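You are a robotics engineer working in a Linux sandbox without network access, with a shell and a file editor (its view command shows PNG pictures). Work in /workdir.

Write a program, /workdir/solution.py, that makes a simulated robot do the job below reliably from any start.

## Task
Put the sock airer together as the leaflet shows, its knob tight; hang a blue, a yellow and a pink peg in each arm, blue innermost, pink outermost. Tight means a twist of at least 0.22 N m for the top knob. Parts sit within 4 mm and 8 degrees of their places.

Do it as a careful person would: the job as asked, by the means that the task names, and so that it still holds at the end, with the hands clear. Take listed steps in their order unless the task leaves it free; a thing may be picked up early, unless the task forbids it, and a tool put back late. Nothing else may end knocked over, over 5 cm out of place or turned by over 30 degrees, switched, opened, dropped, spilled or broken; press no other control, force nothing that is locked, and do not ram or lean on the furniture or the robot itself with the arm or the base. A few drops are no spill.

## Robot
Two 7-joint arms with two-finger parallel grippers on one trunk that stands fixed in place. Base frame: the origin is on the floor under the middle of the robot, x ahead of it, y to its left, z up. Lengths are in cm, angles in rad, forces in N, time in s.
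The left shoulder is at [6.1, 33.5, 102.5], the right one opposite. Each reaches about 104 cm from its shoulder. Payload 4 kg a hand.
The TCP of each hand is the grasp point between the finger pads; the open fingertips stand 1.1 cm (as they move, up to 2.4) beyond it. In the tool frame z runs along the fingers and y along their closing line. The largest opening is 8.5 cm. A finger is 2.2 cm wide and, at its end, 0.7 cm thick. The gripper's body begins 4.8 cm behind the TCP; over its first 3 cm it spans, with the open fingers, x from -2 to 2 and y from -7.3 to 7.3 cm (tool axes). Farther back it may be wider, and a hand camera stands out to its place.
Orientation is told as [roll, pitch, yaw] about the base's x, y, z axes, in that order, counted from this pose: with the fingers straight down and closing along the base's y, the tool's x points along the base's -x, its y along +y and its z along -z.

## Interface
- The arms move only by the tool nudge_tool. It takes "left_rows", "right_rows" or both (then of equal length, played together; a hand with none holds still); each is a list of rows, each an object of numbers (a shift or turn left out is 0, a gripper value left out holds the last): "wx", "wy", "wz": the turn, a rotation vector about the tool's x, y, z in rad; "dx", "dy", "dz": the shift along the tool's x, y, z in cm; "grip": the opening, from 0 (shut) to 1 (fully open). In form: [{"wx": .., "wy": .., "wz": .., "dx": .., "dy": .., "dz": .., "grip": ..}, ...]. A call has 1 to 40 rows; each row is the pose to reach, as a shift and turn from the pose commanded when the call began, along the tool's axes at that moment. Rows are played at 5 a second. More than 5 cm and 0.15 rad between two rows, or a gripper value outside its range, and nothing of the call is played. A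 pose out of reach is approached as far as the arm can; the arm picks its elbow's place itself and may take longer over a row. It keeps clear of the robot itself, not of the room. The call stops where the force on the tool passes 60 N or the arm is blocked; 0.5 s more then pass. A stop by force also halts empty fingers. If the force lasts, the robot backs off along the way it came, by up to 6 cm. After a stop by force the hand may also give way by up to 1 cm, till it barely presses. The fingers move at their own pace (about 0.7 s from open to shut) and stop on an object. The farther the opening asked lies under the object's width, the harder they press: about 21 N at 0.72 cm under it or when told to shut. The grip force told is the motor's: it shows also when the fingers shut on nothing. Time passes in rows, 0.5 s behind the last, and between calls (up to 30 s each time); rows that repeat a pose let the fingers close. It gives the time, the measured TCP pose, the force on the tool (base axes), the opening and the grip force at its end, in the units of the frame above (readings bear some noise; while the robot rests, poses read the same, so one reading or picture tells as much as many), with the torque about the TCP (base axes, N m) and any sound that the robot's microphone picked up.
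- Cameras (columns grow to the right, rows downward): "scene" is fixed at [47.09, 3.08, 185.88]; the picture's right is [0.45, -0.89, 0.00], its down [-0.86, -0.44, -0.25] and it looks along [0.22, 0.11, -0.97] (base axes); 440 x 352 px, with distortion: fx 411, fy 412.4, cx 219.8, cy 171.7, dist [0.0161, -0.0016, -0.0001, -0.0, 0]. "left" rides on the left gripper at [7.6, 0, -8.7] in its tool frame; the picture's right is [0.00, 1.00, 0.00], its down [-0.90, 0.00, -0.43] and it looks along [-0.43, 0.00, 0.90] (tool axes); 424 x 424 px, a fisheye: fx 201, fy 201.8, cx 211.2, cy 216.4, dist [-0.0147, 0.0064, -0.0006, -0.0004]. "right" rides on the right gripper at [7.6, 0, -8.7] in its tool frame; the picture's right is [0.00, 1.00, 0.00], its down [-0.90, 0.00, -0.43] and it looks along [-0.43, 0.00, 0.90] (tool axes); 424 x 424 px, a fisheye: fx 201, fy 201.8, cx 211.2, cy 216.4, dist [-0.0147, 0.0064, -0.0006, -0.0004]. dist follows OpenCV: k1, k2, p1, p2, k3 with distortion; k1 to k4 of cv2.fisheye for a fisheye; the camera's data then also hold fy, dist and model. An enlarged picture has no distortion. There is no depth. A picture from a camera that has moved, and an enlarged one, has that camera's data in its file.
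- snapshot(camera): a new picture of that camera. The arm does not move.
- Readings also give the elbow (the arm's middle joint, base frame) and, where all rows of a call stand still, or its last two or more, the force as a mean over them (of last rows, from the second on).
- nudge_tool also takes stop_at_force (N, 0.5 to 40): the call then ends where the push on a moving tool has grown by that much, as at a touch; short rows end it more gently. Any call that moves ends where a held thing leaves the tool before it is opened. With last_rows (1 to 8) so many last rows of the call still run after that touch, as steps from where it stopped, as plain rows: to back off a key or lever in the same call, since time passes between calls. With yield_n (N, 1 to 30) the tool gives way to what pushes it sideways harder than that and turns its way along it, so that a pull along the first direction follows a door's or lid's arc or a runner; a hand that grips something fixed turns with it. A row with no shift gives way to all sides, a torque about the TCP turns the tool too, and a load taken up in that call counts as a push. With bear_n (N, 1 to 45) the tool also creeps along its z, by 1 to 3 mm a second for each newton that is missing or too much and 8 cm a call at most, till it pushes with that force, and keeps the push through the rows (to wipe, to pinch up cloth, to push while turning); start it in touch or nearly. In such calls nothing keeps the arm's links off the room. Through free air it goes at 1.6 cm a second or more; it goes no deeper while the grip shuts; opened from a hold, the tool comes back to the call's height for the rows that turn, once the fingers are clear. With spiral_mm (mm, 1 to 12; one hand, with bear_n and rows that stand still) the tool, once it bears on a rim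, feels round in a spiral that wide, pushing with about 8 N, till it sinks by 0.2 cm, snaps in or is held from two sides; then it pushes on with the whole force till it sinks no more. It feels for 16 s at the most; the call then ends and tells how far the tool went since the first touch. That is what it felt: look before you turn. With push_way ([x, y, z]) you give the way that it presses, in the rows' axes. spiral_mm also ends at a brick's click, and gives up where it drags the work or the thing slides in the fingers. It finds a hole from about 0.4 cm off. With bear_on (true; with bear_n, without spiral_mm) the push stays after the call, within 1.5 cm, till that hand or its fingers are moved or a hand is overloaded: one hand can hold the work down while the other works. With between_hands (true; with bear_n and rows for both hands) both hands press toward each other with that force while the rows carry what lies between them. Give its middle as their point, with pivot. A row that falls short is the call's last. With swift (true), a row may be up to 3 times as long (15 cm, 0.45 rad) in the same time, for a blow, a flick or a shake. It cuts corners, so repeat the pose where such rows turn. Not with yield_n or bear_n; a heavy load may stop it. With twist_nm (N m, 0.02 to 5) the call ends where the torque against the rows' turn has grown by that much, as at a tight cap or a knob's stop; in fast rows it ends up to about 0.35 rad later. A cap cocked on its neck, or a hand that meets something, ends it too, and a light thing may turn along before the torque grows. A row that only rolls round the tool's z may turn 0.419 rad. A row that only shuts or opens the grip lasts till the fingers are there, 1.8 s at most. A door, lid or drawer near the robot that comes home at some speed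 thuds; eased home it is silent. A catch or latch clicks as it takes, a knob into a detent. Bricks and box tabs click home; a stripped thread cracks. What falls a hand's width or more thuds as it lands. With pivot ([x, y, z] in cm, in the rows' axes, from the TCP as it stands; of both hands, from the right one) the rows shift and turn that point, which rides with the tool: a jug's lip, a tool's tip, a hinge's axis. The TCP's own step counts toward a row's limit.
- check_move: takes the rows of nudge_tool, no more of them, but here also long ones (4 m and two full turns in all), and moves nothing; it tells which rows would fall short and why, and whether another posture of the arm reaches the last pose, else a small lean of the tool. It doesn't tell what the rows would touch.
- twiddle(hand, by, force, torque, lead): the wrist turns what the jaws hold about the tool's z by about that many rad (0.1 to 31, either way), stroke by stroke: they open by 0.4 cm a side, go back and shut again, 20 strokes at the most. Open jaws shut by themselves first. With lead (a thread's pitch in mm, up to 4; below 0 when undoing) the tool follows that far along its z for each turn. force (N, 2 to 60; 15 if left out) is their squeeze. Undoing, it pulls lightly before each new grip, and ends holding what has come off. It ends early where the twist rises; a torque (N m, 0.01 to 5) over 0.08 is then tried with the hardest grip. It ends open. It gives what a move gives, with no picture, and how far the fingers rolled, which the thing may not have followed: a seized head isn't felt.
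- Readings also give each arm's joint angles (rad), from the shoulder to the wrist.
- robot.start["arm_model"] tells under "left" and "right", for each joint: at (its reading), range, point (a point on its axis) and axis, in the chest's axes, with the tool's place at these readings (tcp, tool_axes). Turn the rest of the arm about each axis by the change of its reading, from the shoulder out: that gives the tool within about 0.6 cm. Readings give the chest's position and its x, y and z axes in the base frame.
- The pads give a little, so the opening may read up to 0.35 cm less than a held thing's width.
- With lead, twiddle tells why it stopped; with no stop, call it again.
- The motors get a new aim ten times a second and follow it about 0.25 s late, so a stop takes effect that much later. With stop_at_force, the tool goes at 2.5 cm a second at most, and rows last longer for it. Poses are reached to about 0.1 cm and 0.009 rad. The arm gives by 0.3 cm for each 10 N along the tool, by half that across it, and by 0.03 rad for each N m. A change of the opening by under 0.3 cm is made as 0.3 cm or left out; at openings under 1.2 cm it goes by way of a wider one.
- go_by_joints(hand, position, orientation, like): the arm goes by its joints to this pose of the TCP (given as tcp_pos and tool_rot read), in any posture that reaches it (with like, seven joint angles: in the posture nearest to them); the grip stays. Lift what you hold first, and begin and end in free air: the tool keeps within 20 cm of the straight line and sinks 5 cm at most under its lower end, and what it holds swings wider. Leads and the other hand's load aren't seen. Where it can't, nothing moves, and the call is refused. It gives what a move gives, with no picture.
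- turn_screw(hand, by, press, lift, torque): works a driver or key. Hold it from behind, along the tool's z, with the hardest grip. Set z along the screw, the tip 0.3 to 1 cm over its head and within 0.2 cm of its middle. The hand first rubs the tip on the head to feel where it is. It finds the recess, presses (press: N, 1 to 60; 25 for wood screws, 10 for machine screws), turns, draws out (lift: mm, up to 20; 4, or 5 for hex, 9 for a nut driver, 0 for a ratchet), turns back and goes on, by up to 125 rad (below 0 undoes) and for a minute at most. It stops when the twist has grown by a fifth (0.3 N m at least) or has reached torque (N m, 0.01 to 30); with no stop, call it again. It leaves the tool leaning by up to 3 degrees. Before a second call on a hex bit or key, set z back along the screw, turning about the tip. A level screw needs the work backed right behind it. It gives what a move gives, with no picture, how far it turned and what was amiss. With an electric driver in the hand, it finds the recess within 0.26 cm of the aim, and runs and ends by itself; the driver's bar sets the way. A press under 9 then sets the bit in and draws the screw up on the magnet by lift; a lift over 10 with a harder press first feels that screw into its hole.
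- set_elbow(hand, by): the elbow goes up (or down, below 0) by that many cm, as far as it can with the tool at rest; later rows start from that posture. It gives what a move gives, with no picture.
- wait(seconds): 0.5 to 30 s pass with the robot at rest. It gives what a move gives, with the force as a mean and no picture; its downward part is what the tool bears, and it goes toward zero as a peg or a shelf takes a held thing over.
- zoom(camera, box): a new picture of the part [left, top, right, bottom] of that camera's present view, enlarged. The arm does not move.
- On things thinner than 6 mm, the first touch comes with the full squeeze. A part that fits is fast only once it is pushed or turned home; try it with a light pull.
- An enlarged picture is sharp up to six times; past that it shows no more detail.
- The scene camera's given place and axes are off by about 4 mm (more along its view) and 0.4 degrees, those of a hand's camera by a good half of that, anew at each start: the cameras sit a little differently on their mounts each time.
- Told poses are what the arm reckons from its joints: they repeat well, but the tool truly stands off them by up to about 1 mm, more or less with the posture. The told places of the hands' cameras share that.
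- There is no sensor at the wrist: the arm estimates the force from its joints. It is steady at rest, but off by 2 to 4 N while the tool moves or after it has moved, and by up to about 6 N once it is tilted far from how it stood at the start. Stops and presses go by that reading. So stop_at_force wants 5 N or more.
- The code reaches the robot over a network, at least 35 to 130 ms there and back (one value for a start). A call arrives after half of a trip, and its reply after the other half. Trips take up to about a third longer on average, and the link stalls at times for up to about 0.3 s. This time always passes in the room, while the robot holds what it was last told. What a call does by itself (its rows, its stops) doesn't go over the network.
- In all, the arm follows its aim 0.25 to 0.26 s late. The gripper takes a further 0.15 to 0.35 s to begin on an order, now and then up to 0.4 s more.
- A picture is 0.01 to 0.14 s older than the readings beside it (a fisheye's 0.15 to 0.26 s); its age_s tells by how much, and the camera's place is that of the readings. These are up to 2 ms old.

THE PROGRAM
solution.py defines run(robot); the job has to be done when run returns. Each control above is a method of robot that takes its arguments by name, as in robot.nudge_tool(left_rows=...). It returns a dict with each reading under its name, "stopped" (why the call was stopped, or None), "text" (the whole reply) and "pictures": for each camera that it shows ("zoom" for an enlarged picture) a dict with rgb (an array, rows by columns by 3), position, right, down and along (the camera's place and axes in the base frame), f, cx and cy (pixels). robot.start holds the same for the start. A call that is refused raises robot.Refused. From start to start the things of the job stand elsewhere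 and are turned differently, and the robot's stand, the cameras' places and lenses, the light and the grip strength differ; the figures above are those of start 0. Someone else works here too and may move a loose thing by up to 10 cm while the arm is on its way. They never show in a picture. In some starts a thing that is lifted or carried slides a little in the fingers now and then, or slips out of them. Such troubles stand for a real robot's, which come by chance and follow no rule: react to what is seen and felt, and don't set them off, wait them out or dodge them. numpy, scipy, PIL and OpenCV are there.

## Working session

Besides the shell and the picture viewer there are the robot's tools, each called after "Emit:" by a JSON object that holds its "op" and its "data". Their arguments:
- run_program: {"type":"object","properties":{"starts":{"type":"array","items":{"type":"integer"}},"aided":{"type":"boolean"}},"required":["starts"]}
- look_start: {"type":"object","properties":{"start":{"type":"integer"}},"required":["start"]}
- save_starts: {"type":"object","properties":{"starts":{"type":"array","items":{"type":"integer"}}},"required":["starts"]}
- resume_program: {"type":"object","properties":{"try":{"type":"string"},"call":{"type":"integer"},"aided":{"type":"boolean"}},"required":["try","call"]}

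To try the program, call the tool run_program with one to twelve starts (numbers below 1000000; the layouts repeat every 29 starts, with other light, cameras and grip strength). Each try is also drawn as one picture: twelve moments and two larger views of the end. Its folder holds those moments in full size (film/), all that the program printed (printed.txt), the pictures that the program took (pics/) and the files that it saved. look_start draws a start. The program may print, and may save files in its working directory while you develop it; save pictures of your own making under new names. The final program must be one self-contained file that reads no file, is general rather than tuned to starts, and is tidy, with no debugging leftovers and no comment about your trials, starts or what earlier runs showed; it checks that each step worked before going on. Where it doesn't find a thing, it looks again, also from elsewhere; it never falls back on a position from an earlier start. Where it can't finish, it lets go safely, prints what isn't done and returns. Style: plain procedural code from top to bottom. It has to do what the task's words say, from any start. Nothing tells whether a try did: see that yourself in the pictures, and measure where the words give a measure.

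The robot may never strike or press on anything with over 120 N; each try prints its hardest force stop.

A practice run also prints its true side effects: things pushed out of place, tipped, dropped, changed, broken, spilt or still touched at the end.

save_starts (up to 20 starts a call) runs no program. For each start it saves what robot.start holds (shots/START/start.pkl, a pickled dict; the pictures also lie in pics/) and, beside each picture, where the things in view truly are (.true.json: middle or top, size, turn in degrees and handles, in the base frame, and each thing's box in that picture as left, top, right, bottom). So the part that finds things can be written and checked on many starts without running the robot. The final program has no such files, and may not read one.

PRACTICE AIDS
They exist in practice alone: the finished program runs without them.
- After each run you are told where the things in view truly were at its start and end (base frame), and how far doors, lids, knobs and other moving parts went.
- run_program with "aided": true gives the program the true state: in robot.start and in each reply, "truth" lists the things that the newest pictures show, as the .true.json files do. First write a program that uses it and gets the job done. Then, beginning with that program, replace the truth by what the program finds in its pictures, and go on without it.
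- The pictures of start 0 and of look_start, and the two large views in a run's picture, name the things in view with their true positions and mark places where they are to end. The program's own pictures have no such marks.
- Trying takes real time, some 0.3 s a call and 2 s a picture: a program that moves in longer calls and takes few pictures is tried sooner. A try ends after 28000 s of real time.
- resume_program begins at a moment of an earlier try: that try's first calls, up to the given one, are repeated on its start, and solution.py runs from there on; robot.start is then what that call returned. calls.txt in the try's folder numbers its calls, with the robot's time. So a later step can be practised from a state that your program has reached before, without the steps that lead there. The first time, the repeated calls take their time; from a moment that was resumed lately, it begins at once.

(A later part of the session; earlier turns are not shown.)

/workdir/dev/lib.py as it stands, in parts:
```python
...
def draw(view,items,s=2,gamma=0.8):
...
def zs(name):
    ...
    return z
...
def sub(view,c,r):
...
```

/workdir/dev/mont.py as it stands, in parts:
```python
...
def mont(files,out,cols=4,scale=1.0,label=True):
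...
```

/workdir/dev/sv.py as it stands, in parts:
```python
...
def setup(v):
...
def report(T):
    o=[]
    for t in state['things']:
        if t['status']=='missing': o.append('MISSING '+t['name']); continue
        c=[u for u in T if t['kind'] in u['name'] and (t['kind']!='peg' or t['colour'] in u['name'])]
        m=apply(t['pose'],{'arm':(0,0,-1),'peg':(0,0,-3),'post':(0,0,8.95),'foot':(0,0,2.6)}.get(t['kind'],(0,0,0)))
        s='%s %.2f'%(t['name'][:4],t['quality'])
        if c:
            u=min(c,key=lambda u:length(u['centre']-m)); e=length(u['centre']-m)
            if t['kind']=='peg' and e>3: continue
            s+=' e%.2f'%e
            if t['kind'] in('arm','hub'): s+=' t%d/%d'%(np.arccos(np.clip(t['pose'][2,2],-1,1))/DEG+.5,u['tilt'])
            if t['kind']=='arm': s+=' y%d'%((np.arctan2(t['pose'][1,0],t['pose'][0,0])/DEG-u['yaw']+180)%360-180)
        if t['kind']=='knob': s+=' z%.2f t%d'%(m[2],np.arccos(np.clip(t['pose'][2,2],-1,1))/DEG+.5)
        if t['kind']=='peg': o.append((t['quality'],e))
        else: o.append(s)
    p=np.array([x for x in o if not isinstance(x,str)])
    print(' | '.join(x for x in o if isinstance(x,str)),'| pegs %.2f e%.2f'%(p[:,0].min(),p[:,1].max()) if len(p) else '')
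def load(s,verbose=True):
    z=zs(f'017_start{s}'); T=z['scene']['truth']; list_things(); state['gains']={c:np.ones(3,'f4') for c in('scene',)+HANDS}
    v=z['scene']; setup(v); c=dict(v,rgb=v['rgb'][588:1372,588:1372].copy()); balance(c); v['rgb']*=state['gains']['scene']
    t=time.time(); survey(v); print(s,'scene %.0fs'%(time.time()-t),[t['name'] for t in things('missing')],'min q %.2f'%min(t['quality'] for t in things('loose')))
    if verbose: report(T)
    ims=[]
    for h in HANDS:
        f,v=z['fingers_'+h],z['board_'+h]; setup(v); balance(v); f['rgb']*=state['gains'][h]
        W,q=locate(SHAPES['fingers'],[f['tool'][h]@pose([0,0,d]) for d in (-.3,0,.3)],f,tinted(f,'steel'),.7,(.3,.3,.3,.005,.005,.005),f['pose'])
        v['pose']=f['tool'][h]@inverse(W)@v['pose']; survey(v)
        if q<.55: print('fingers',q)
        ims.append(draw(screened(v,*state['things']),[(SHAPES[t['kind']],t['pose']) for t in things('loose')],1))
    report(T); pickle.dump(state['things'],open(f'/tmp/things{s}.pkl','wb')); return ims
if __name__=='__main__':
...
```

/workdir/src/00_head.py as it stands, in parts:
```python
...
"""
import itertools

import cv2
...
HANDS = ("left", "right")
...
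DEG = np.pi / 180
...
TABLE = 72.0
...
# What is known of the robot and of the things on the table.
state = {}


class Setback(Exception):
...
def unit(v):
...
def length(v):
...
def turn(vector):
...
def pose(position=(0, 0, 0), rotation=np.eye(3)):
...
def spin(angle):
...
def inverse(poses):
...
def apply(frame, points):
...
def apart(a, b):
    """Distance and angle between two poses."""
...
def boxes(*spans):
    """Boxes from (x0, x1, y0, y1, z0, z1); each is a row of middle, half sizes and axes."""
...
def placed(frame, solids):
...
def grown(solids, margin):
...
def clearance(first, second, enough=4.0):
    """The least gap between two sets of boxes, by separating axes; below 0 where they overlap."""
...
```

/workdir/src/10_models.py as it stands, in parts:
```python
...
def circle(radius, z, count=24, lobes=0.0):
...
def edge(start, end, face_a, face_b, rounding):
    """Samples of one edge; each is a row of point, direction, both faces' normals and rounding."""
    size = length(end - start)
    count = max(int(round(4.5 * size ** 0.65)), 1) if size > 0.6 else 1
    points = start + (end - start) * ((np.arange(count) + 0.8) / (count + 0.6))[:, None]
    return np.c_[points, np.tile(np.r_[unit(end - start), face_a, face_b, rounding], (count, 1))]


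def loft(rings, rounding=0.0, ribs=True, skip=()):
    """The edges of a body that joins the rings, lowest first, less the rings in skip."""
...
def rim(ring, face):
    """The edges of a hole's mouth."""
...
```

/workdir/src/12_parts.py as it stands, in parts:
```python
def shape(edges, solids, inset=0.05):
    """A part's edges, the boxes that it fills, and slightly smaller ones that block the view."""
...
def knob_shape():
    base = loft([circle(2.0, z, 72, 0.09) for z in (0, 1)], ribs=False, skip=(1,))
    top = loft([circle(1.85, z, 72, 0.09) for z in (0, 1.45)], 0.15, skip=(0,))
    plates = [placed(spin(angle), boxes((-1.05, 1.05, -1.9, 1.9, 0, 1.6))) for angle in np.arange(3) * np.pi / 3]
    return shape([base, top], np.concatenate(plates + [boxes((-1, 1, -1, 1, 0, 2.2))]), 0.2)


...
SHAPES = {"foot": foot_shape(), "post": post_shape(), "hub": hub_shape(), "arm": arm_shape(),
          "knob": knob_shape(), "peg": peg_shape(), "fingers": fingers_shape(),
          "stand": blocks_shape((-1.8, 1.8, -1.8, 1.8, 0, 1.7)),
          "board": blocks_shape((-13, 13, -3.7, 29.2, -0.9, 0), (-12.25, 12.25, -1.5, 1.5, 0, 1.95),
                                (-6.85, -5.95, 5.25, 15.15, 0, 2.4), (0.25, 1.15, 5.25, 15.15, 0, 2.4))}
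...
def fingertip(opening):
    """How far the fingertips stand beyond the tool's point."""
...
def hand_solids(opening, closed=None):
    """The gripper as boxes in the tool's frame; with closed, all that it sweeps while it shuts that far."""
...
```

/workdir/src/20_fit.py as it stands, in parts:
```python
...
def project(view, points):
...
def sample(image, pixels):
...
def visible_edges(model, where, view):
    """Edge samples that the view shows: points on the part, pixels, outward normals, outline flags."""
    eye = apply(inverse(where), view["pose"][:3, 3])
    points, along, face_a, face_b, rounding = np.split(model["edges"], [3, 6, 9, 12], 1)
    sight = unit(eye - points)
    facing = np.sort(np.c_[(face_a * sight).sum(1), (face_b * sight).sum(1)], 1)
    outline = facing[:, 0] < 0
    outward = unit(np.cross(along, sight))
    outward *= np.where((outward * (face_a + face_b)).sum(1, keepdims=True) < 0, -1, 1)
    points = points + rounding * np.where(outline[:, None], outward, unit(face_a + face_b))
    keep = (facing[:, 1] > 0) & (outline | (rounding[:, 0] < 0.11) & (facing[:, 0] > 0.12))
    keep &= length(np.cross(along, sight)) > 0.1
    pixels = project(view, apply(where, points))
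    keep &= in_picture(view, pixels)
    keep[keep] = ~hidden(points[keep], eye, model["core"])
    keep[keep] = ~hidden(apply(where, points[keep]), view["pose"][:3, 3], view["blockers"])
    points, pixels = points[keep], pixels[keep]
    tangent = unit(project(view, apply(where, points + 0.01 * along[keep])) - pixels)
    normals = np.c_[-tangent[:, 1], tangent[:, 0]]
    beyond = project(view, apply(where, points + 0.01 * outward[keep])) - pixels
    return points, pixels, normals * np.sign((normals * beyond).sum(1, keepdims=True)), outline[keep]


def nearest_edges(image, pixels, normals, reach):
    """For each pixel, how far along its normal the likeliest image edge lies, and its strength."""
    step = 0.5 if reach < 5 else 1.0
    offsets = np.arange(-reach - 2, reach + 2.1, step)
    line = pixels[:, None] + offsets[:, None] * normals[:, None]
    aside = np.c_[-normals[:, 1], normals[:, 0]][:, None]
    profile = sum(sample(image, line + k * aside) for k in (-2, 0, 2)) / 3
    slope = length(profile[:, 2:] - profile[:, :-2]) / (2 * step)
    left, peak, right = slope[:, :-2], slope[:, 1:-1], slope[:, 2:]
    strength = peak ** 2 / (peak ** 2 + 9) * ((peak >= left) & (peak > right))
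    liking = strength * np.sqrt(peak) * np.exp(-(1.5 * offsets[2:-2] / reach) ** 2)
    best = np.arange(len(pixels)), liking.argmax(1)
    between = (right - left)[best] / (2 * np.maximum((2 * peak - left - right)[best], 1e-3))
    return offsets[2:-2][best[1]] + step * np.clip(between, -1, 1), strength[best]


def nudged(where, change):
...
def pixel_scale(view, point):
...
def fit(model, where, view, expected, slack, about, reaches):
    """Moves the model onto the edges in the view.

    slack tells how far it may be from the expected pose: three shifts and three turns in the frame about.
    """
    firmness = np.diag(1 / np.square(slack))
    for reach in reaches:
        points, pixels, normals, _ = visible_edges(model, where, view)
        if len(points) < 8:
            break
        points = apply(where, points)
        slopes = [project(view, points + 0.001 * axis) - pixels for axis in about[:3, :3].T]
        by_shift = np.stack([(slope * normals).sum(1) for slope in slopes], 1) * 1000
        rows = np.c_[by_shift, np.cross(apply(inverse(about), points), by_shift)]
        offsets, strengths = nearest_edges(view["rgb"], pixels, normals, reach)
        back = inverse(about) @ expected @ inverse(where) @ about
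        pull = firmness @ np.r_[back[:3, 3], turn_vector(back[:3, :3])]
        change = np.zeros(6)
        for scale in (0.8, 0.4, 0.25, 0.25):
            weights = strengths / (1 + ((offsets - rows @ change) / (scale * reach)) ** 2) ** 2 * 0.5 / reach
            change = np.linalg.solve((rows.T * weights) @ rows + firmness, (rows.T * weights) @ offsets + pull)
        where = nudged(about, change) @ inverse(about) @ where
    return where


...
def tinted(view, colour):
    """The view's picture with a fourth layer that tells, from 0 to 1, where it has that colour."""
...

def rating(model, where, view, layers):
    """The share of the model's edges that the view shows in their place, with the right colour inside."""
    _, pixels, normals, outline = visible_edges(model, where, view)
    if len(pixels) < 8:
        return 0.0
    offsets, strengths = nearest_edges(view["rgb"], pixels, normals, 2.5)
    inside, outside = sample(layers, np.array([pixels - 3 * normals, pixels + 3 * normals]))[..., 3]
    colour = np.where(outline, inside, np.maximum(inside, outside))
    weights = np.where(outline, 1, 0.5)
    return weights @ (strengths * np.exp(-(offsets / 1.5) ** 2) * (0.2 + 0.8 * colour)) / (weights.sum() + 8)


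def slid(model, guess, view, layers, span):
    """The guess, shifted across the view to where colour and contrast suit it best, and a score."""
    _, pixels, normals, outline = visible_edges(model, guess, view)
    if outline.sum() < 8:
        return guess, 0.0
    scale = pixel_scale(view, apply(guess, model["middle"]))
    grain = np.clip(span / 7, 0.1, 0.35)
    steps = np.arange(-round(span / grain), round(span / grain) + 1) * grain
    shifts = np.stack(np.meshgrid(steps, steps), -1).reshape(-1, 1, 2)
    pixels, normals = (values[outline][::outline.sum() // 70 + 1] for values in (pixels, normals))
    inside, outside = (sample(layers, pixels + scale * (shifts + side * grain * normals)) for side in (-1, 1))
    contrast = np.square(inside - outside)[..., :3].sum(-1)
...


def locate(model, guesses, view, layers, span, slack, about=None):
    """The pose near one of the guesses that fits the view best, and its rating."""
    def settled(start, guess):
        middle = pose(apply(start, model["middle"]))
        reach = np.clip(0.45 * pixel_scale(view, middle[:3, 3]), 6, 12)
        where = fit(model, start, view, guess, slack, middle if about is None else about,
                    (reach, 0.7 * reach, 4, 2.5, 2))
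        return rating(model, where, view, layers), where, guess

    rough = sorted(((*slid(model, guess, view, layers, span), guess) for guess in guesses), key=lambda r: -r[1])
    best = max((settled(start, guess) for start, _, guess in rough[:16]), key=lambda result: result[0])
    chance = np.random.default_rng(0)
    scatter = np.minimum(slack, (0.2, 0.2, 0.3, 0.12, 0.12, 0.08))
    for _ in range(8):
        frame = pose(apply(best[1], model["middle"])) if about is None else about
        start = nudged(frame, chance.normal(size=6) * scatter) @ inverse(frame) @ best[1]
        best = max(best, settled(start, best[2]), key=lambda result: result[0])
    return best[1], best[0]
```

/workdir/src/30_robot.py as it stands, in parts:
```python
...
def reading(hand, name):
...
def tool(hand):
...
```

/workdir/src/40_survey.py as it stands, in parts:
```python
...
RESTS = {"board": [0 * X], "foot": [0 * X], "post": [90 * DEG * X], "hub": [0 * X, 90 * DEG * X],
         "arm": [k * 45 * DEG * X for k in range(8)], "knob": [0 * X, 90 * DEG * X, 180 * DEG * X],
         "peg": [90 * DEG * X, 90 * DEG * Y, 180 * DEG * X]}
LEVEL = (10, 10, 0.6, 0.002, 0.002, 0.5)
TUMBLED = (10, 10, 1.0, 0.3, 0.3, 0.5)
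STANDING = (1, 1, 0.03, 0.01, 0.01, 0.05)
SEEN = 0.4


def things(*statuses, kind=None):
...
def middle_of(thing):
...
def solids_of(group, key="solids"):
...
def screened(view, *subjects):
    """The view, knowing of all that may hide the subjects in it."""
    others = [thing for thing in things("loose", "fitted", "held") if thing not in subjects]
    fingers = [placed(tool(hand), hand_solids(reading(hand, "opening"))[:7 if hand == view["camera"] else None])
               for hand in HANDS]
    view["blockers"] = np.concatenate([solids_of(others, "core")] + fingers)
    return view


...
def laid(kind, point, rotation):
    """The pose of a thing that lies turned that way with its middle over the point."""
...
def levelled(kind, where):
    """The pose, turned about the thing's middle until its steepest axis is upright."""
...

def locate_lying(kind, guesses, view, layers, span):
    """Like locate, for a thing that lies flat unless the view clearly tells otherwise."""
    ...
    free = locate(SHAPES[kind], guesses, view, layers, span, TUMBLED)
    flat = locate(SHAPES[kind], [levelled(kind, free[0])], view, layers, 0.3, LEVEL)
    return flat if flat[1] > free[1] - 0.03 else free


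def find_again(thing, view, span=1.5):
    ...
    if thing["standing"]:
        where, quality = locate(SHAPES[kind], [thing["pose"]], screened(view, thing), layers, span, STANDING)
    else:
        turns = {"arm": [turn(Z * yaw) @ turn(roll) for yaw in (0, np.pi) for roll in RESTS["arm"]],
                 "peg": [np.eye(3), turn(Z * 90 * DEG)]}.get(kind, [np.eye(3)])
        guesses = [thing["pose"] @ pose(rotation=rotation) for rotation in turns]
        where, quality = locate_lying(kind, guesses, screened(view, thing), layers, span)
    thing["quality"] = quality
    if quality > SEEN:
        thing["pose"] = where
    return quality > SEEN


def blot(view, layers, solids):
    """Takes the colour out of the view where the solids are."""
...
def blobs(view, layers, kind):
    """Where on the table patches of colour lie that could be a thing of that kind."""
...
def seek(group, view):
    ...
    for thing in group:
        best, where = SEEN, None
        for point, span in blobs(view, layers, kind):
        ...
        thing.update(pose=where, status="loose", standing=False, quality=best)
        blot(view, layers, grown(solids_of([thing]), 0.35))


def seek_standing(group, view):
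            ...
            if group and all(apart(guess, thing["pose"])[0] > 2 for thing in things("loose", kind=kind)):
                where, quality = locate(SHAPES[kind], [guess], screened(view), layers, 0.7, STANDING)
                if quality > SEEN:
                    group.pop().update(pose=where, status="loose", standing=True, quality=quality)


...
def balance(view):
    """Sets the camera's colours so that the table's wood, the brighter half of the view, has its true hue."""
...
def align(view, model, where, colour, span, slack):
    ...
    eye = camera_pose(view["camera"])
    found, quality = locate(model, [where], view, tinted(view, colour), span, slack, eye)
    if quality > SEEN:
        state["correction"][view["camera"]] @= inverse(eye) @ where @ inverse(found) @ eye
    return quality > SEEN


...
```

View /workdir/pics/a.png

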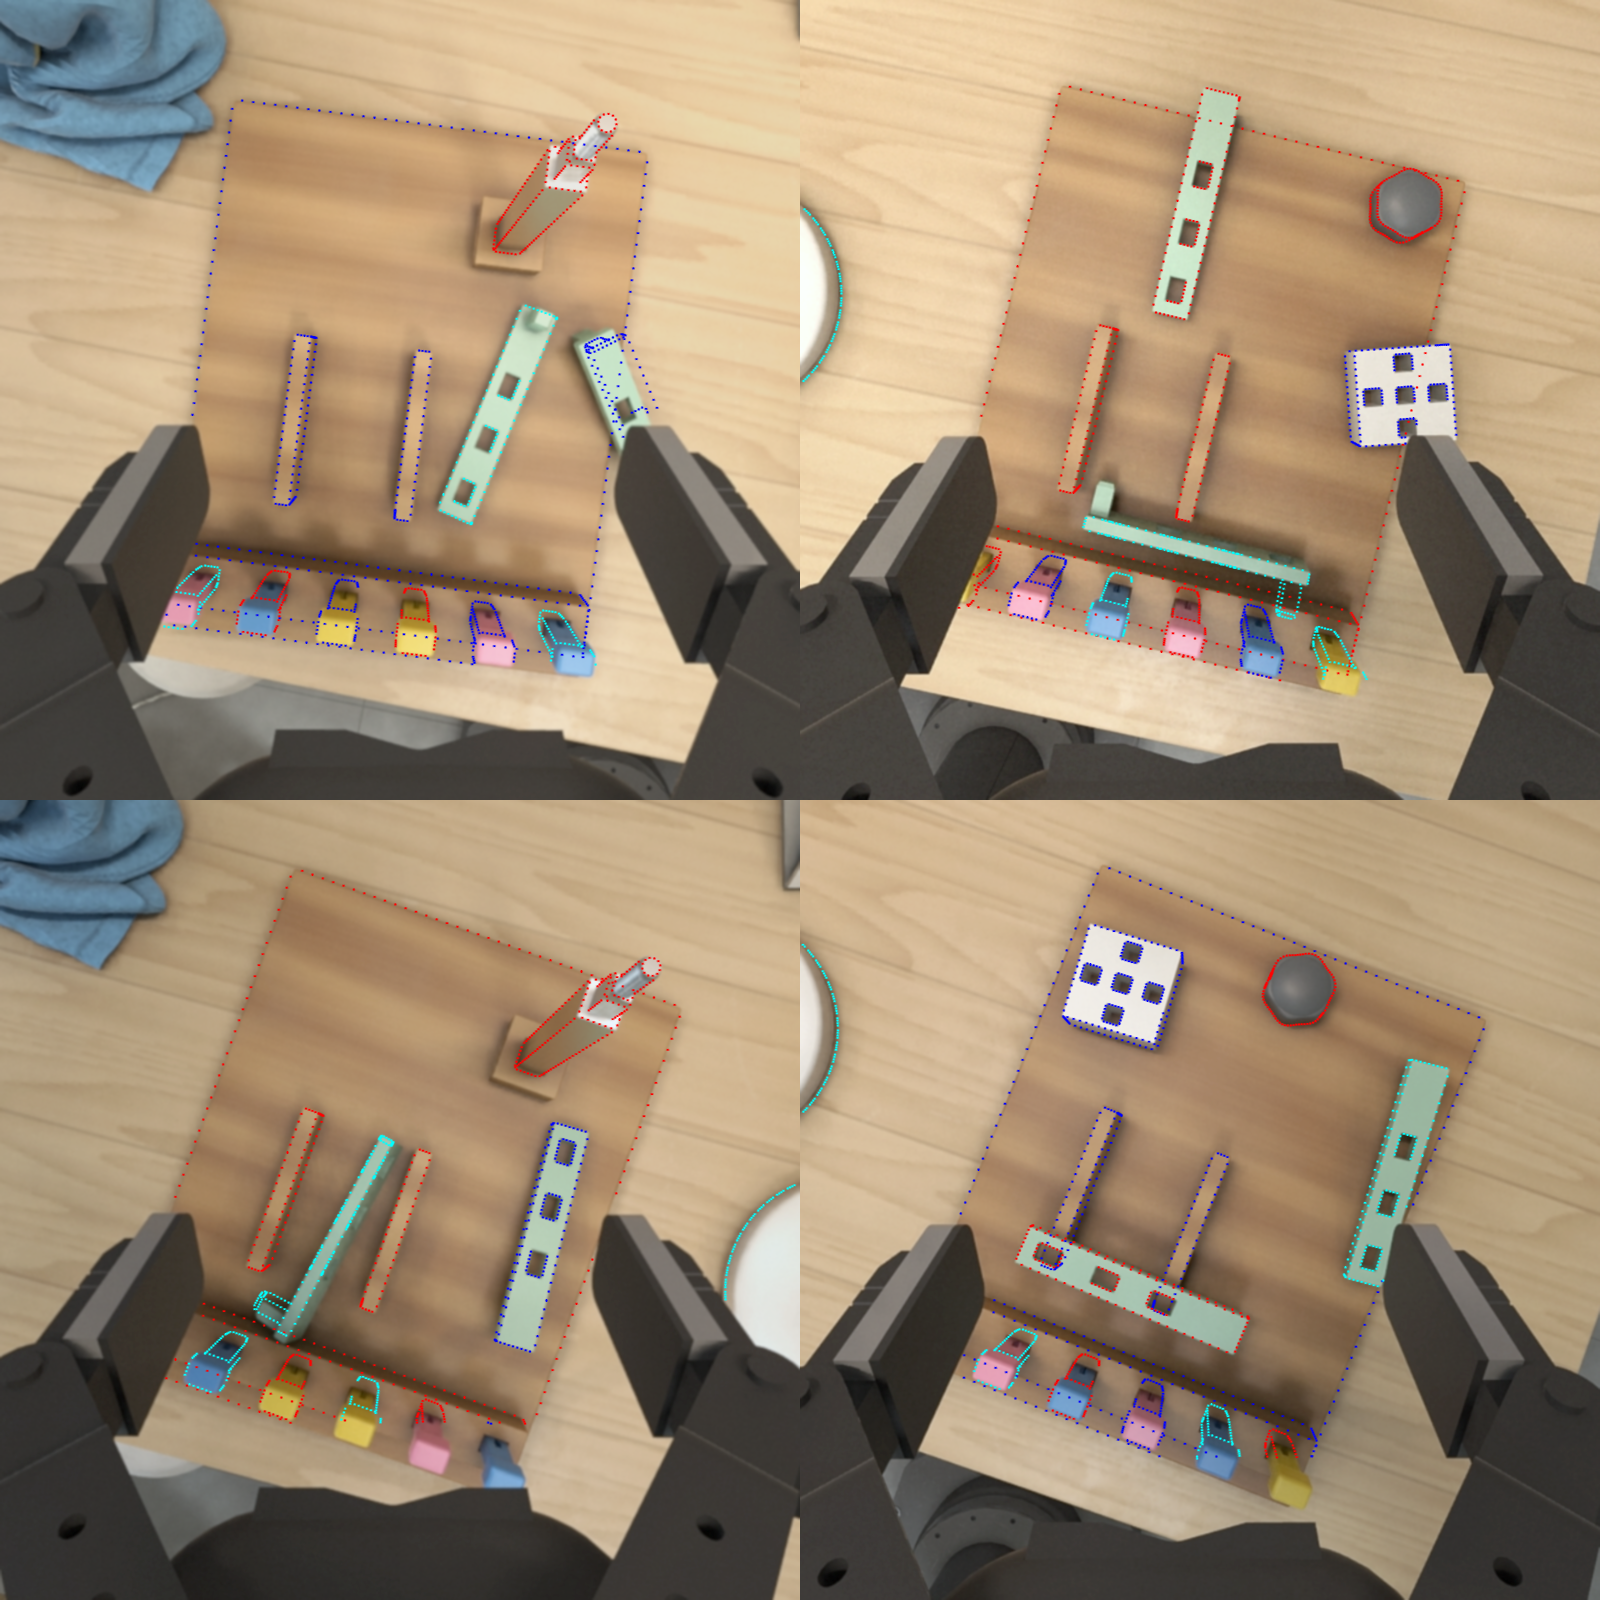

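```bash
cd /workdir && python3 - <<'E'
s=open('src/10_models.py').read()
s=s.replace("np.r_[unit(end - start), face_a","np.r_[(end - start) / count, face_a").replace("row of point, direction, both","row of point, stretch of edge, both")
open('src/10_models.py','w').write(s)
s=open('src/20_fit.py').read()
s=s.replace('''points on the part, pixels, outward normals, outline flags."""''','''points, pixels, outward normals, outline flags, lengths in pixels."""''')
s=s.replace("keep &= length(np.cross(along, sight)) > 0.1","keep &= length(np.cross(unit(along), sight)) > 0.1")
s=s.replace('''    tangent = unit(project(view, apply(where, points + 0.01 * along[keep])) - pixels)
    normals = np.c_[-tangent[:, 1], tangent[:, 0]]
''','''    tangent = project(view, apply(where, points + along[keep])) - pixels
    normals = unit(np.c_[-tangent[:, 1], tangent[:, 0]])
''')
s=s.replace('''    return points, pixels, normals * np.sign((normals * beyond).sum(1, keepdims=True)), outline[keep]''','''    normals *= np.sign((normals * beyond).sum(1, keepdims=True))
    return points, pixels, normals, outline[keep], length(tangent)''')
s=s.replace("points, pixels, normals, _ = visible_edges(model, where, view)","points, pixels, normals = visible_edges(model, where, view)[:3]")
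s=s.replace("_, pixels, normals, outline = visible_edges(model, guess, view)","_, pixels, normals, outline, _ = visible_edges(model, guess, view)")
a=s.index('def rating'); b=s.index('def slid')
s=s[:a]+'''def rated(model, where, view, layers):
    """A pose with the share of the model's edges that the view confirms, and their net length."""
    _, pixels, normals, outline, lengths = visible_edges(model, where, view)
    if len(pixels) < 8:
        return Match(-np.inf, 0.0, where)
    offsets, strengths = nearest_edges(view["rgb"], pixels, normals, 2.5)
    inside, outside = sample(layers, np.array([pixels - 3 * normals, pixels + 3 * normals]))[..., 3]
    found = strengths * np.exp(-(offsets / 1.5) ** 2)
    found *= 0.2 + 0.8 * np.where(outline, inside, np.maximum(inside, outside))
    # Edges that fall on one another in the picture count once.
    between = pixels[:, None] - pixels
    across = (between * normals).sum(2)
    along = np.abs((between * normals[:, ::-1] * (-1, 1)).sum(2))
    overlap = np.exp(-(across / 3) ** 2) * np.maximum(1 - along / lengths, 0) * (normals @ normals.T) ** 4
    weights = lengths / overlap.sum(1) / pixel_scale(view, apply(where, model["middle"]))
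    evidence = weights @ (found - np.where(outline, 0.4, 0.25))
    weights *= np.where(outline, 1, 0.5)
    return Match(evidence, weights @ found / (weights.sum() + 1.5), where)


'''+s[b:]
a=s.index('def locate')
s=s[:a]+'''def locate(model, guesses, view, layers, span, slack, about=None):
    """The match near one of the guesses that the view bears out best."""
    def frame(where):
        return pose(apply(where, model["middle"])) if about is None else about

    def settled(start, guess):
        reach = np.clip(0.45 * pixel_scale(view, apply(start, model["middle"])), 6, 12)
        where = fit(model, start, view, guess, slack, frame(start), (reach, 0.7 * reach, 4, 2.5, 2))
        return rated(model, where, view, layers), guess

    rough = sorted(((*slid(model, guess, view, layers, span), guess) for guess in guesses), key=lambda r: -r[1])
    results = [settled(start, guess) for start, _, guess in rough[:16]]
    chance = np.random.default_rng(0)
    scatter = np.minimum(slack, (0.15, 0.15, 0.3, 0.15, 0.15, 0.05))
    for kept, rounds in ((4, 3), (1, 6)):
        results = sorted(results, key=lambda result: -result[0].evidence)[:kept]
        for k in list(range(len(results))) * rounds:
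            match, guess = results[k]
            jolt = nudged(frame(match.pose), chance.normal(size=6) * scatter) @ inverse(frame(match.pose))
            results[k] = max(results[k], settled(jolt @ match.pose, guess), key=lambda result: result[0].evidence)
    return results[0][0]


'''
open('src/20_fit.py','w').write(s)
s=open('src/00_head.py').read()
s=s.replace("import itertools\n","import collections\nimport itertools\n").replace("state = {}\n","state = {}\nMatch = collections.namedtuple(\"Match\", \"evidence share pose\")\n")
open('src/00_head.py','w').write(s)
s=open('src/12_parts.py').read()
s+='''def finger_screens(opening):
    """What the gripper hides from its own camera."""
    inner, tip = opening / 2, fingertip(opening)
    finger = boxes((-1.15, 1.15, inner + 0.1, inner + 0.8, tip - 4, tip + 0.05),
                   (-0.8, 0.8, inner + 0.1, inner + 1.4, tip - 4.8, tip - 0.6),
                   (-1.9, 1.9, inner + 0.1, inner + 3.05, tip - 7.5, tip - 4.6))
    return np.concatenate([finger, placed(spin(np.pi), finger), boxes((-2, 2, -6.6, 6.6, -9.5, -5.35))])


'''
s=s.replace("return shape([base, top], np.concatenate(plates","return shape([base, top, rim(circle(0.5, 0, 12), -Z)], np.concatenate(plates")
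open('src/12_parts.py','w').write(s)
s=open('src/40_survey.py').read()
s=s.replace('''    fingers = [placed(tool(hand), hand_solids(reading(hand, "opening"))[:7 if hand == view["camera"] else None])
               for hand in HANDS]
    view["blockers"] = np.concatenate([solids_of(others, "core")] + fingers)
''','''    view["blockers"] = solids_of(others, "core")
    for hand in HANDS:
        gripper = finger_screens if hand == view["camera"] else hand_solids
        view["blockers"] = np.r_[view["blockers"], placed(tool(hand), gripper(reading(hand, "opening")))]
''')
s=s.replace('''[levelled(kind, free[0])], view, layers, 0.3, LEVEL)
    return flat if flat[1] > free[1] - 0.03 else free''','''[levelled(kind, free.pose)], view, layers, 0.3, LEVEL)
    return flat if flat.evidence > free.evidence - 1 else free''')
s=s.replace("where, quality = locate(SHAPES[kind], [thing","match = locate(SHAPES[kind], [thing").replace("        where, quality = locate_lying(kind, guesses, screened(view, thing)","        match = locate_lying(kind, guesses, screened(view, thing)")
s=s.replace('''    thing["quality"] = quality
    if quality > SEEN:
        thing["pose"] = where
    return quality > SEEN''','''    thing["quality"] = match.share
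    if match.share > SEEN:
        thing["pose"] = match.pose
    return match.share > SEEN''')
a=s.index("        best, where = SEEN, None"); b=s.index("        blot(view, layers, grown(solids_of([thing])")
s=s[:a]+'''        best = Match(0, SEEN, None)
        for point, span in blobs(view, layers, kind):
            guesses = [laid(kind, point, turn(Z * yaw) @ turn(rest)) for rest in RESTS[kind] for yaw in yaws]
            best = max(best, locate_lying(kind, guesses, screened(view), layers, span), key=lambda m: m.share)
            if best.share > 0.62:
                break
        if best.pose is None:
            return
        thing.update(pose=best.pose, status="loose", standing=False, quality=best.share)
'''+s[b:]
s=s.replace('''where, quality = locate(SHAPES[kind], [guess], screened(view), layers, 0.7, STANDING)
                if quality > SEEN:
                    group.pop().update(pose=where, status="loose", standing=True, quality=quality)''','''match = locate(SHAPES[kind], [guess], screened(view), layers, 0.7, STANDING)
                if match.share > SEEN:
                    group.pop().update(pose=match.pose, status="loose", standing=True, quality=match.share)''')
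s=s.replace('''found, quality = locate(model, [where], view, tinted(view, colour), span, slack, eye)
    if quality > SEEN:
        state["correction"][view["camera"]] @= inverse(eye) @ where @ inverse(found) @ eye
    return quality > SEEN''','''match = locate(model, [where], view, tinted(view, colour), span, slack, eye)
    if match.share > SEEN:
        state["correction"][view["camera"]] @= inverse(eye) @ where @ inverse(match.pose) @ eye
    return match.share > SEEN''')
open('src/40_survey.py','w').write(s)
s=open('dev/sv.py').read()
s=s.replace("W,q=locate","_,q,W=locate").replace("[f['tool'][h]@pose([0,0,d]) for d in (-.3,0,.3)]","[f['tool'][h]]").replace("if q<.55: print('fingers',q)","print('fingers %.2f'%q,(inverse(W)@f['tool'][h])[:3,3],end=' ')")
open('dev/sv.py','w').write(s)
E
python3 dev/sv.py 1 8 15
```

```text
8 scene 29s [] min q 0.59
boar 0.79 | boar 0.79 | foot 0.90 e0.33 | post 0.72 e0.16 | hub 0.93 e0.87 t0/0 | arm 0.93 e0.55 t95/90 y0 | arm 0.92 e1.44 t4/5 y0 | arm 0.86 e1.27 t11/13 y0 | arm 0.83 e0.55 t180/180 y0 | knob 0.64 z74.92 t180 | pegs 0.59 e0.52
fingers 0.73 [-0.119 -0.165  0.172] Traceback (most recent call last):
  File "/workdir/dev/sv.py", line 40, in <module>
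    for s in sys.argv[2:]: o+=load(int(s),int(sys.argv[1]))
                              ~~~~^^^^^^^^^^^^^^^^^^^^^^^^^
  File "/workdir/dev/sv.py", line 36, in load
    ims.append(draw(screened(v,*state['things']),[(SHAPES[t['kind']],t['pose']) for t in things('loose')],1))
               ~~~~^^^^^^^^^^^^^^^^^^^^^^^^^^^^^^^^^^^^^^^^^^^^^^^^^^^^^^^^^^^^^^^^^^^^^^^^^^^^^^^^^^^^^^^^^
  File "/workdir/dev/lib.py", line 14, in draw
    _,px,n,o=visible_edges(model,T,view)
    ^^^^^^^^
ValueError: too many values to unpack (expected 4)
```

```bash
cd /workdir && sed -i 's/_,px,n,o=visible_edges(model,T,view)/_,px,n,o,_=visible_edges(model,T,view)/' dev/lib.py; export OMP_NUM_THREADS=1 OPENBLAS_NUM_THREADS=1; (python3 dev/sv.py 0 3 6 11 13 16 19 > /tmp/o1 & python3 dev/sv.py 0 17 23 8 15 27 28 >/tmp/o2; wait); cat /tmp/o1 /tmp/o2 | sed 's/\[[-0-9. ]*\]//g; s/fingers/f/g; s/boar/b/g'
```

```text
3 scene 42s  min q 0.58
f 0.75  f 0.72  b 0.69 | b 0.79 | foot 0.67 e0.15 | post 0.81 e0.09 | hub 0.83 e0.18 t1/0 | arm 0.73 e0.14 t0/5 y0 | arm 0.94 e0.14 t0/0 y0 | arm 0.79 e0.24 t14/13 y0 | arm 0.68 e0.12 t90/90 y0 | knob 0.69 z74.07 t180 | pegs 0.60 e0.23
6 scene 46s  min q 0.52
f 0.75  f 0.81  b 0.72 | b 0.65 | foot 0.75 e0.08 | post 0.73 e0.06 | hub 0.91 e0.34 t0/0 | arm 0.94 e0.07 t0/0 y0 | arm 0.94 e0.29 t5/0 y0 | arm 0.82 e0.18 t9/9 y0 | arm 0.82 e0.13 t0/5 y-1 | knob 0.63 z73.11 t0 | pegs 0.62 e0.20
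11 scene 32s  min q 0.53
f 0.73  f 0.74  b 0.67 | b 0.63 | foot 0.70 e0.59 | post 0.77 e0.12 | hub 0.91 e0.17 t12/12 | arm 0.89 e1.43 t13/9 y0 | arm 0.80 e0.19 t2/0 y0 | arm 0.92 e1.06 t11/16 y0 | arm 0.95 e0.23 t0/0 y0 | knob 0.68 z74.40 t180 | pegs 0.53 e0.61
13 scene 23s  min q 0.56
f 0.87  f 0.71  b 0.68 | b 0.77 | foot 0.68 e0.11 | post 0.78 e0.11 | hub 0.88 e0.17 t1/0 | arm 0.90 e0.07 t14/14 y0 | arm 0.78 e0.22 t172/180 y179 | arm 0.66 e0.79 t8/13 y-1 | arm 0.90 e0.18 t0/0 y0 | knob 0.64 z73.99 t180 | pegs 0.59 e0.99
16 scene 32s  min q 0.61
f 0.78  f 0.71  b 0.55 | b 0.63 | foot 0.86 e0.79 | post 0.74 e0.10 | hub 0.92 e0.06 t0/0 | arm 0.80 e0.08 t90/90 y0 | arm 0.95 e0.10 t2/0 y0 | arm 0.85 e1.03 t10/13 y0 | arm 0.88 e0.17 t21/21 y0 | knob 0.66 z74.12 t180 | pegs 0.55 e0.85
19 scene 36s  min q 0.59
f 0.72  f 0.74  b 0.61 | b 0.60 | foot 0.90 e1.11 | post 0.73 e0.07 | hub 0.88 e0.18 t1/0 | arm 0.75 e0.17 t180/180 y0 | arm 0.79 e0.44 t0/3 y0 | arm 0.76 e0.10 t0/0 y0 | arm 0.95 e0.10 t1/0 y0 | knob 0.64 z74.06 t180 | pegs 0.57 e1.33
17 scene 51s  min q 0.55
f 0.78  f 0.71  b 0.67 | b 0.63 | foot 0.89 e0.52 | post 0.73 e0.11 | hub 0.92 e0.03 t0/0 | arm 0.78 e0.20 t0/0 y0 | arm 0.94 e0.18 t0/0 y0 | arm 0.79 e0.14 t2/0 y0 | arm 0.73 e0.01 t32/33 y1 | knob 0.58 z72.89 t0 | pegs 0.56 e0.58
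23 scene 32s  min q 0.52
f 0.75  f 0.72  b 0.71 | b 0.57 | foot 0.86 e0.68 | post 0.76 e0.08 | hub 0.90 e0.23 t0/0 | arm 0.88 e0.17 t56/55 y0 | arm 0.85 e0.11 t180/180 y0 | arm 0.78 e0.28 t1/0 y0 | arm 0.84 e1.54 t164/17 y0 | knob 0.77 z72.67 t0 | pegs 0.63 e0.81
8 scene 33s  min q 0.59
f 0.73  f 0.73  b 0.75 | b 0.67 | foot 0.90 e0.33 | post 0.72 e0.11 | hub 0.88 e0.13 t0/0 | arm 0.66 e0.04 t90/90 y0 | arm 0.95 e0.03 t4/5 y0 | arm 0.86 e1.27 t11/13 y0 | arm 0.89 e0.13 t180/180 y0 | knob 0.73 z74.16 t180 | pegs 0.57 e0.35
15 scene 33s  min q 0.58
f 0.79  f 0.73  b 0.75 | b 0.67 | foot 0.71 e0.06 | post 0.77 e0.10 | hub 0.81 e0.20 t0/0 | arm 0.73 e0.07 t72/72 y0 | arm 0.78 e0.21 t0/0 y0 | arm 0.79 e0.24 t9/9 y0 | arm 0.92 e0.25 t8/9 y0 | knob 0.67 z74.21 t180 | pegs 0.62 e0.24
27 scene 26s  min q 0.63
f 0.72  f 0.73  b 0.69 | b 0.65 | foot 0.76 e0.78 | post 0.79 e0.11 | hub 0.81 e0.09 t0/0 | arm 0.85 e1.84 t176/5 y0 | arm 0.88 e0.10 t0/5 y1 | arm 0.84 e0.18 t0/0 y0 | arm 0.74 e1.67 t11/180 y-179 | knob 0.56 z72.98 t0 | pegs 0.56 e0.84
28 scene 28s  min q 0.54
f 0.76  f 0.69  b 0.64 | b 0.71 | foot 0.91 e0.56 | post 0.82 e0.12 | hub 0.90 e0.14 t0/0 | arm 0.85 e0.18 t10/9 y0 | arm 0.90 e0.40 t16/17 y0 | arm 0.90 e1.04 t6/5 y0 | arm 0.94 e0.56 t12/13 y0 | knob 0.68 z73.85 t180 | pegs 0.54 e0.83
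```

```bash
cd /workdir && cat > /tmp/a.py <<'E'
import sys; sys.path.insert(0,'dev')
from sv import *
o=[]
for s,h,k in ((13,'right',6),(23,'left',3),(27,'left',3),(27,'right',6)):
    z=zs(f'017_start{s}'); T=z['scene']['truth'][k]; state['things']=pickle.load(open(f'/tmp/things{s}.pkl','rb')); state['gains']={c:np.ones(3,'f4') for c in HANDS}
    f,v=z['fingers_'+h],z['board_'+h]; setup(v); balance(v)
    _,q,W=locate(SHAPES['fingers'],[f['tool'][h]],f,tinted(f,'steel'),.7,(.3,.3,.3,.005,.005,.005),f['pose']); v['pose']=f['tool'][h]@inverse(W)@v['pose']
    t=min(things('loose',kind='arm'),key=lambda t:length(middle_of(t)-T['centre'])); screened(v,t); L=tinted(v,'mint'); print(s,T['centre'],T['yaw'],T['tilt'],t['pose'][:3,3])
    for R in (np.eye(3),turn(X*np.pi),turn(Z*np.pi),turn(Y*np.pi)):
        m=locate(SHAPES['arm'],[t['pose']@pose(rotation=R)],v,L,1,TUMBLED); print('   %.1f %.2f'%m[:2],m.pose[:3,3],int(np.arccos(m.pose[2,2])/DEG),int(np.arctan2(m.pose[1,0],m.pose[0,0])/DEG))
    w=sub(v,middle_of(t),8.5); o.append(draw(w,[(SHAPES['arm'],t['pose'])],2,1))
mont(o,'pics/a.png',4,.85)
E
python3 /tmp/a.py
```

```text
13 [76.2, -12.1, 74.3] -92.0 180 [ 76.183 -11.918  73.328]
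   16.6 0.78 [ 76.184 -11.915  73.276] 173 87
   17.4 0.82 [ 76.156 -11.951  73.557] 6 87
   19.0 0.85 [ 76.191 -12.027  73.168] 170 -92
   19.5 0.88 [ 76.189 -12.029  73.189] 7 -92
23 [60.3, 38.5, 74.3] 93.0 180 [60.267 38.6   73.309]
   28.8 0.84 [60.268 38.6   73.312] 179 93
   26.7 0.82 [60.263 38.598 73.301] 0 93
   21.6 0.78 [60.151 38.64  72.995] 176 -85
   23.1 0.76 [60.308 38.562 73.426] 5 -88
27 [85.6, -13.4, 72.9] -65.0 5 [ 85.758 -13.397  73.731]
   29.1 0.85 [ 85.777 -13.392  73.69 ] 175 -65
   32.4 0.91 [ 85.782 -13.388  73.683] 4 -65
   24.1 0.76 [ 85.747 -13.29   73.669] 178 112
   27.8 0.83 [ 85.773 -13.323  73.637] 1 113
27 [33.3, -73.6, 74.3] 32.0 180 [ 33.263 -73.653  73.621]
   21.1 0.75 [ 33.265 -73.663  73.666] 8 -147
   18.9 0.70 [ 33.266 -73.662  73.636] 170 -147
   22.6 0.78 [ 33.305 -73.674  73.301] 6 32
   21.1 0.90 [ 33.333 -73.721  73.331] 178 32
```

View /workdir/pics/a.png

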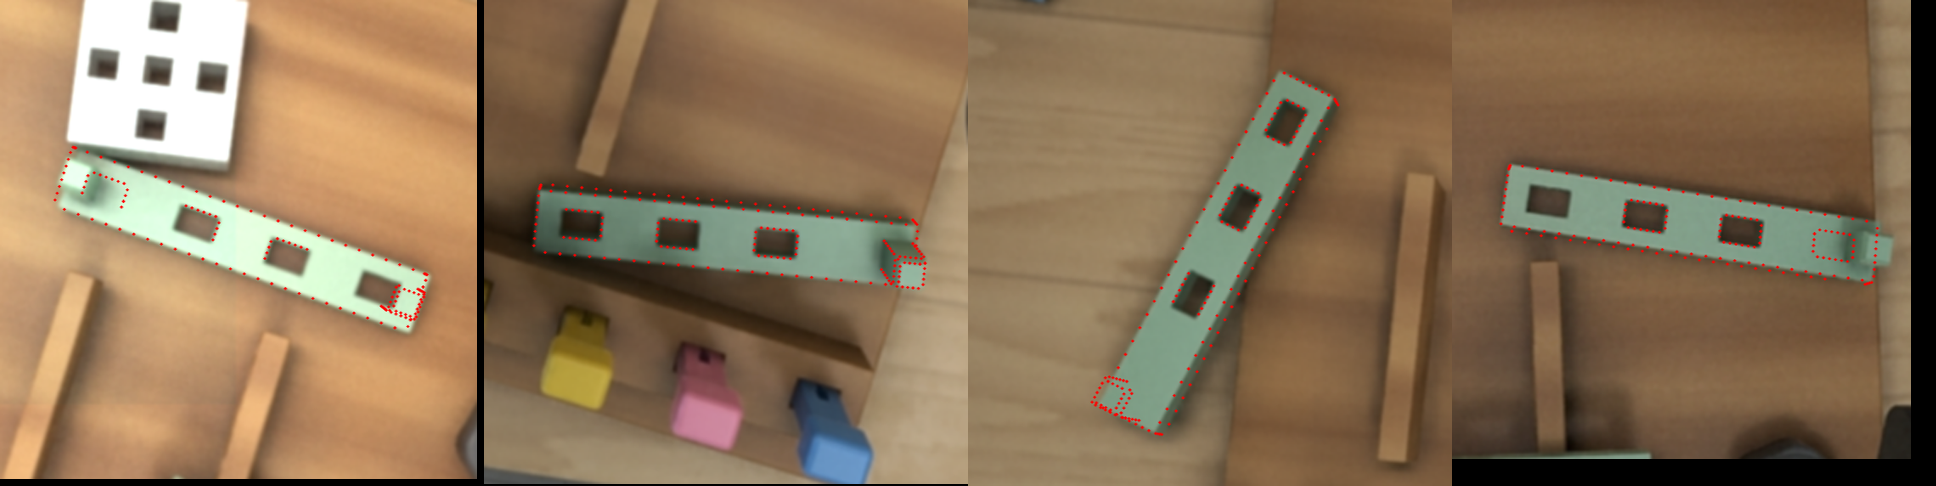

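```bash
cd /workdir && python3 - <<'E'
s=open('src/20_fit.py').read()
s=s.replace("    between = pixels[:, None] - pixels\n","    pixels = pixels + offsets[:, None] * normals\n    between = pixels[:, None] - pixels\n").replace("(peak ** 2 + 9)","(peak ** 2 + 12)")
open('src/20_fit.py','w').write(s)
s=open('src/12_parts.py').read()
s=s.replace("top = loft([circle(1.85, z, 72, 0.09) for z in (0, 1.45)], 0.15, skip=(0,))","top = loft([circle(1.9, z, 48, 0.09) for z in (0, 1.5)], 0.1, ribs=False, skip=(0,))\n    flanks = loft([circle(1.85, z, 48, 0.09) for z in (0, 1.45)], 0.15, skip=(0, 1))").replace("[base, top, rim(","[base, top, flanks, rim(").replace("circle(2.0, z, 72","circle(2.0, z, 48")
open('src/12_parts.py','w').write(s)
s=open('src/40_survey.py').read()
s=s.replace('''def locate_lying(''','''def turned_right(match, view, layers, lying):
    """Of the four ways in which an arm's bar fills one place, that which the view and its supports bear out."""
    halves = [np.r_[boxes((-6.8, 0, -1.1, 1.1, -0.4, 0.4)), SHAPES["arm"]["solids"][1:]],
              boxes((-1.2, 6.8, -1.1, 1.1, -0.4, 0.4))]
    doubt = 0.01 * apart(view["pose"], match.pose)[0]

    def merit(way):
        gaps = [abs(clearance(placed(way.pose, half), view["blockers"])) for half in halves if lying]
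        return way.evidence - sum(max(gap - doubt, 0) / doubt for gap in gaps)

    flips = [pose(rotation=turn(np.pi * axis)) for axis in (0 * X, X, Y, Z)]
    return max((rated(SHAPES["arm"], match.pose @ flip, view, layers) for flip in flips), key=merit)


def locate_lying(''')
s=s.replace('''    flat = locate(''','''    if kind == "arm":
        return locate(SHAPES[kind], [turned_right(free, view, layers, True).pose], view, layers, 0, TUMBLED)
    flat = locate(''')
s=s.replace('''[turn(Z * yaw) @ turn(roll) for yaw in (0, np.pi) for roll in RESTS["arm"]],
                 "peg"''','''[turn(roll) for roll in RESTS["arm"]], "peg"''')
s=s.replace('view["blockers"] = solids_of(others, "core")','view["blockers"] = np.r_[TABLE_TOP, solids_of(others, "core")]')
s=s.replace("SEEN = 0.4\n","SEEN = 0.38\nTABLE_TOP = boxes((-100, 200, -200, 200, TABLE - 50, TABLE))\n")
open('src/40_survey.py','w').write(s)
s=open('dev/sv.py').read()
s=s.replace("print('fingers %.2f'%q,(inverse(W)@f['tool'][h])[:3,3],end=' ')","").replace("else: o.append(s)","elif t['kind'] in ('arm','knob'): o.append(s)")
open('dev/sv.py','w').write(s)
E
export OMP_NUM_THREADS=1 OPENBLAS_NUM_THREADS=1; (python3 dev/sv.py 0 3 6 11 13 16 19 > /tmp/o1 & python3 dev/sv.py 0 17 23 8 15 27 28 >/tmp/o2; wait); cat /tmp/o1 /tmp/o2 | sed 's/arm //g'
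```

```text
3 scene 38s [] min q 0.59
0.91 e0.21 t9/5 y0 | 0.95 e0.08 t2/0 y0 | 0.83 e0.13 t13/13 y0 | 0.69 e0.10 t90/90 y0 | knob 0.80 z72.72 t0 | pegs 0.60 e0.22
6 scene 49s [] min q 0.50
0.95 e0.05 t2/0 y0 | 0.94 e0.30 t5/0 y0 | 0.82 e0.08 t9/9 y0 | 0.85 e0.11 t5/5 y0 | knob 0.66 z73.01 t0 | pegs 0.61 e0.20
11 scene 32s [] min q 0.52
0.88 e1.14 t12/9 y0 | 0.81 e0.17 t2/0 y0 | 0.92 e1.10 t11/16 y0 | 0.95 e0.15 t6/0 y0 | knob 0.74 z72.92 t0 | pegs 0.52 e0.61
13 scene 26s [] min q 0.56
0.91 e0.24 t13/14 y0 | 0.85 e0.24 t171/180 y0 | 0.82 e0.05 t14/13 y0 | 0.95 e0.28 t9/0 y0 | knob 0.72 z72.72 t0 | pegs 0.57 e1.03
16 scene 37s [] min q 0.61
0.70 e0.07 t89/90 y0 | 0.95 e0.08 t6/0 y0 | 0.86 e0.82 t11/13 y0 | 0.89 e0.12 t22/21 y0 | knob 0.73 z72.75 t0 | pegs 0.54 e0.84
19 scene 31s [] min q 0.60
0.86 e0.19 t180/180 y0 | 0.92 e0.34 t13/3 y0 | 0.80 e0.05 t2/0 y0 | 0.95 e0.09 t1/0 y0 | knob 0.71 z72.67 t0 | pegs 0.55 e1.33
17 scene 52s [] min q 0.60
0.82 e0.18 t2/0 y0 | 0.95 e0.14 t1/0 y0 | 0.81 e0.15 t2/0 y0 | 0.84 e0.34 t32/33 y0 | knob 0.75 z72.81 t0 | pegs 0.54 e0.58
23 scene 28s [] min q 0.58
0.87 e0.14 t56/55 y0 | 0.84 e0.11 t180/180 y0 | 0.81 e0.27 t1/0 y0 | 0.91 e0.29 t16/17 y0 | knob 0.79 z72.55 t0 | pegs 0.63 e0.81
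8 scene 28s [] min q 0.59
0.66 e0.04 t90/90 y0 | 0.95 e0.09 t4/5 y0 | 0.86 e1.07 t11/13 y0 | 0.89 e0.17 t179/180 y0 | knob 0.81 z72.82 t0 | pegs 0.55 e0.35
15 scene 37s [] min q 0.57
0.72 e0.07 t72/72 y0 | 0.81 e0.20 t2/0 y0 | 0.82 e0.28 t8/9 y0 | 0.91 e0.26 t8/9 y0 | knob 0.62 z72.89 t0 | pegs 0.60 e0.24
27 scene 22s [] min q 0.63
0.90 e0.28 t4/5 y0 | 0.89 e0.25 t3/5 y0 | 0.87 e0.17 t1/0 y0 | 0.90 e0.12 t178/180 y0 | knob 0.73 z72.80 t0 | pegs 0.39 e0.85
28 scene 33s [] min q 0.59
0.87 e0.23 t10/9 y0 | 0.90 e0.29 t17/17 y0 | 0.89 e0.88 t6/5 y0 | 0.92 e0.42 t13/13 y0 | knob 0.73 z72.53 t0 | pegs 0.53 e0.83
```

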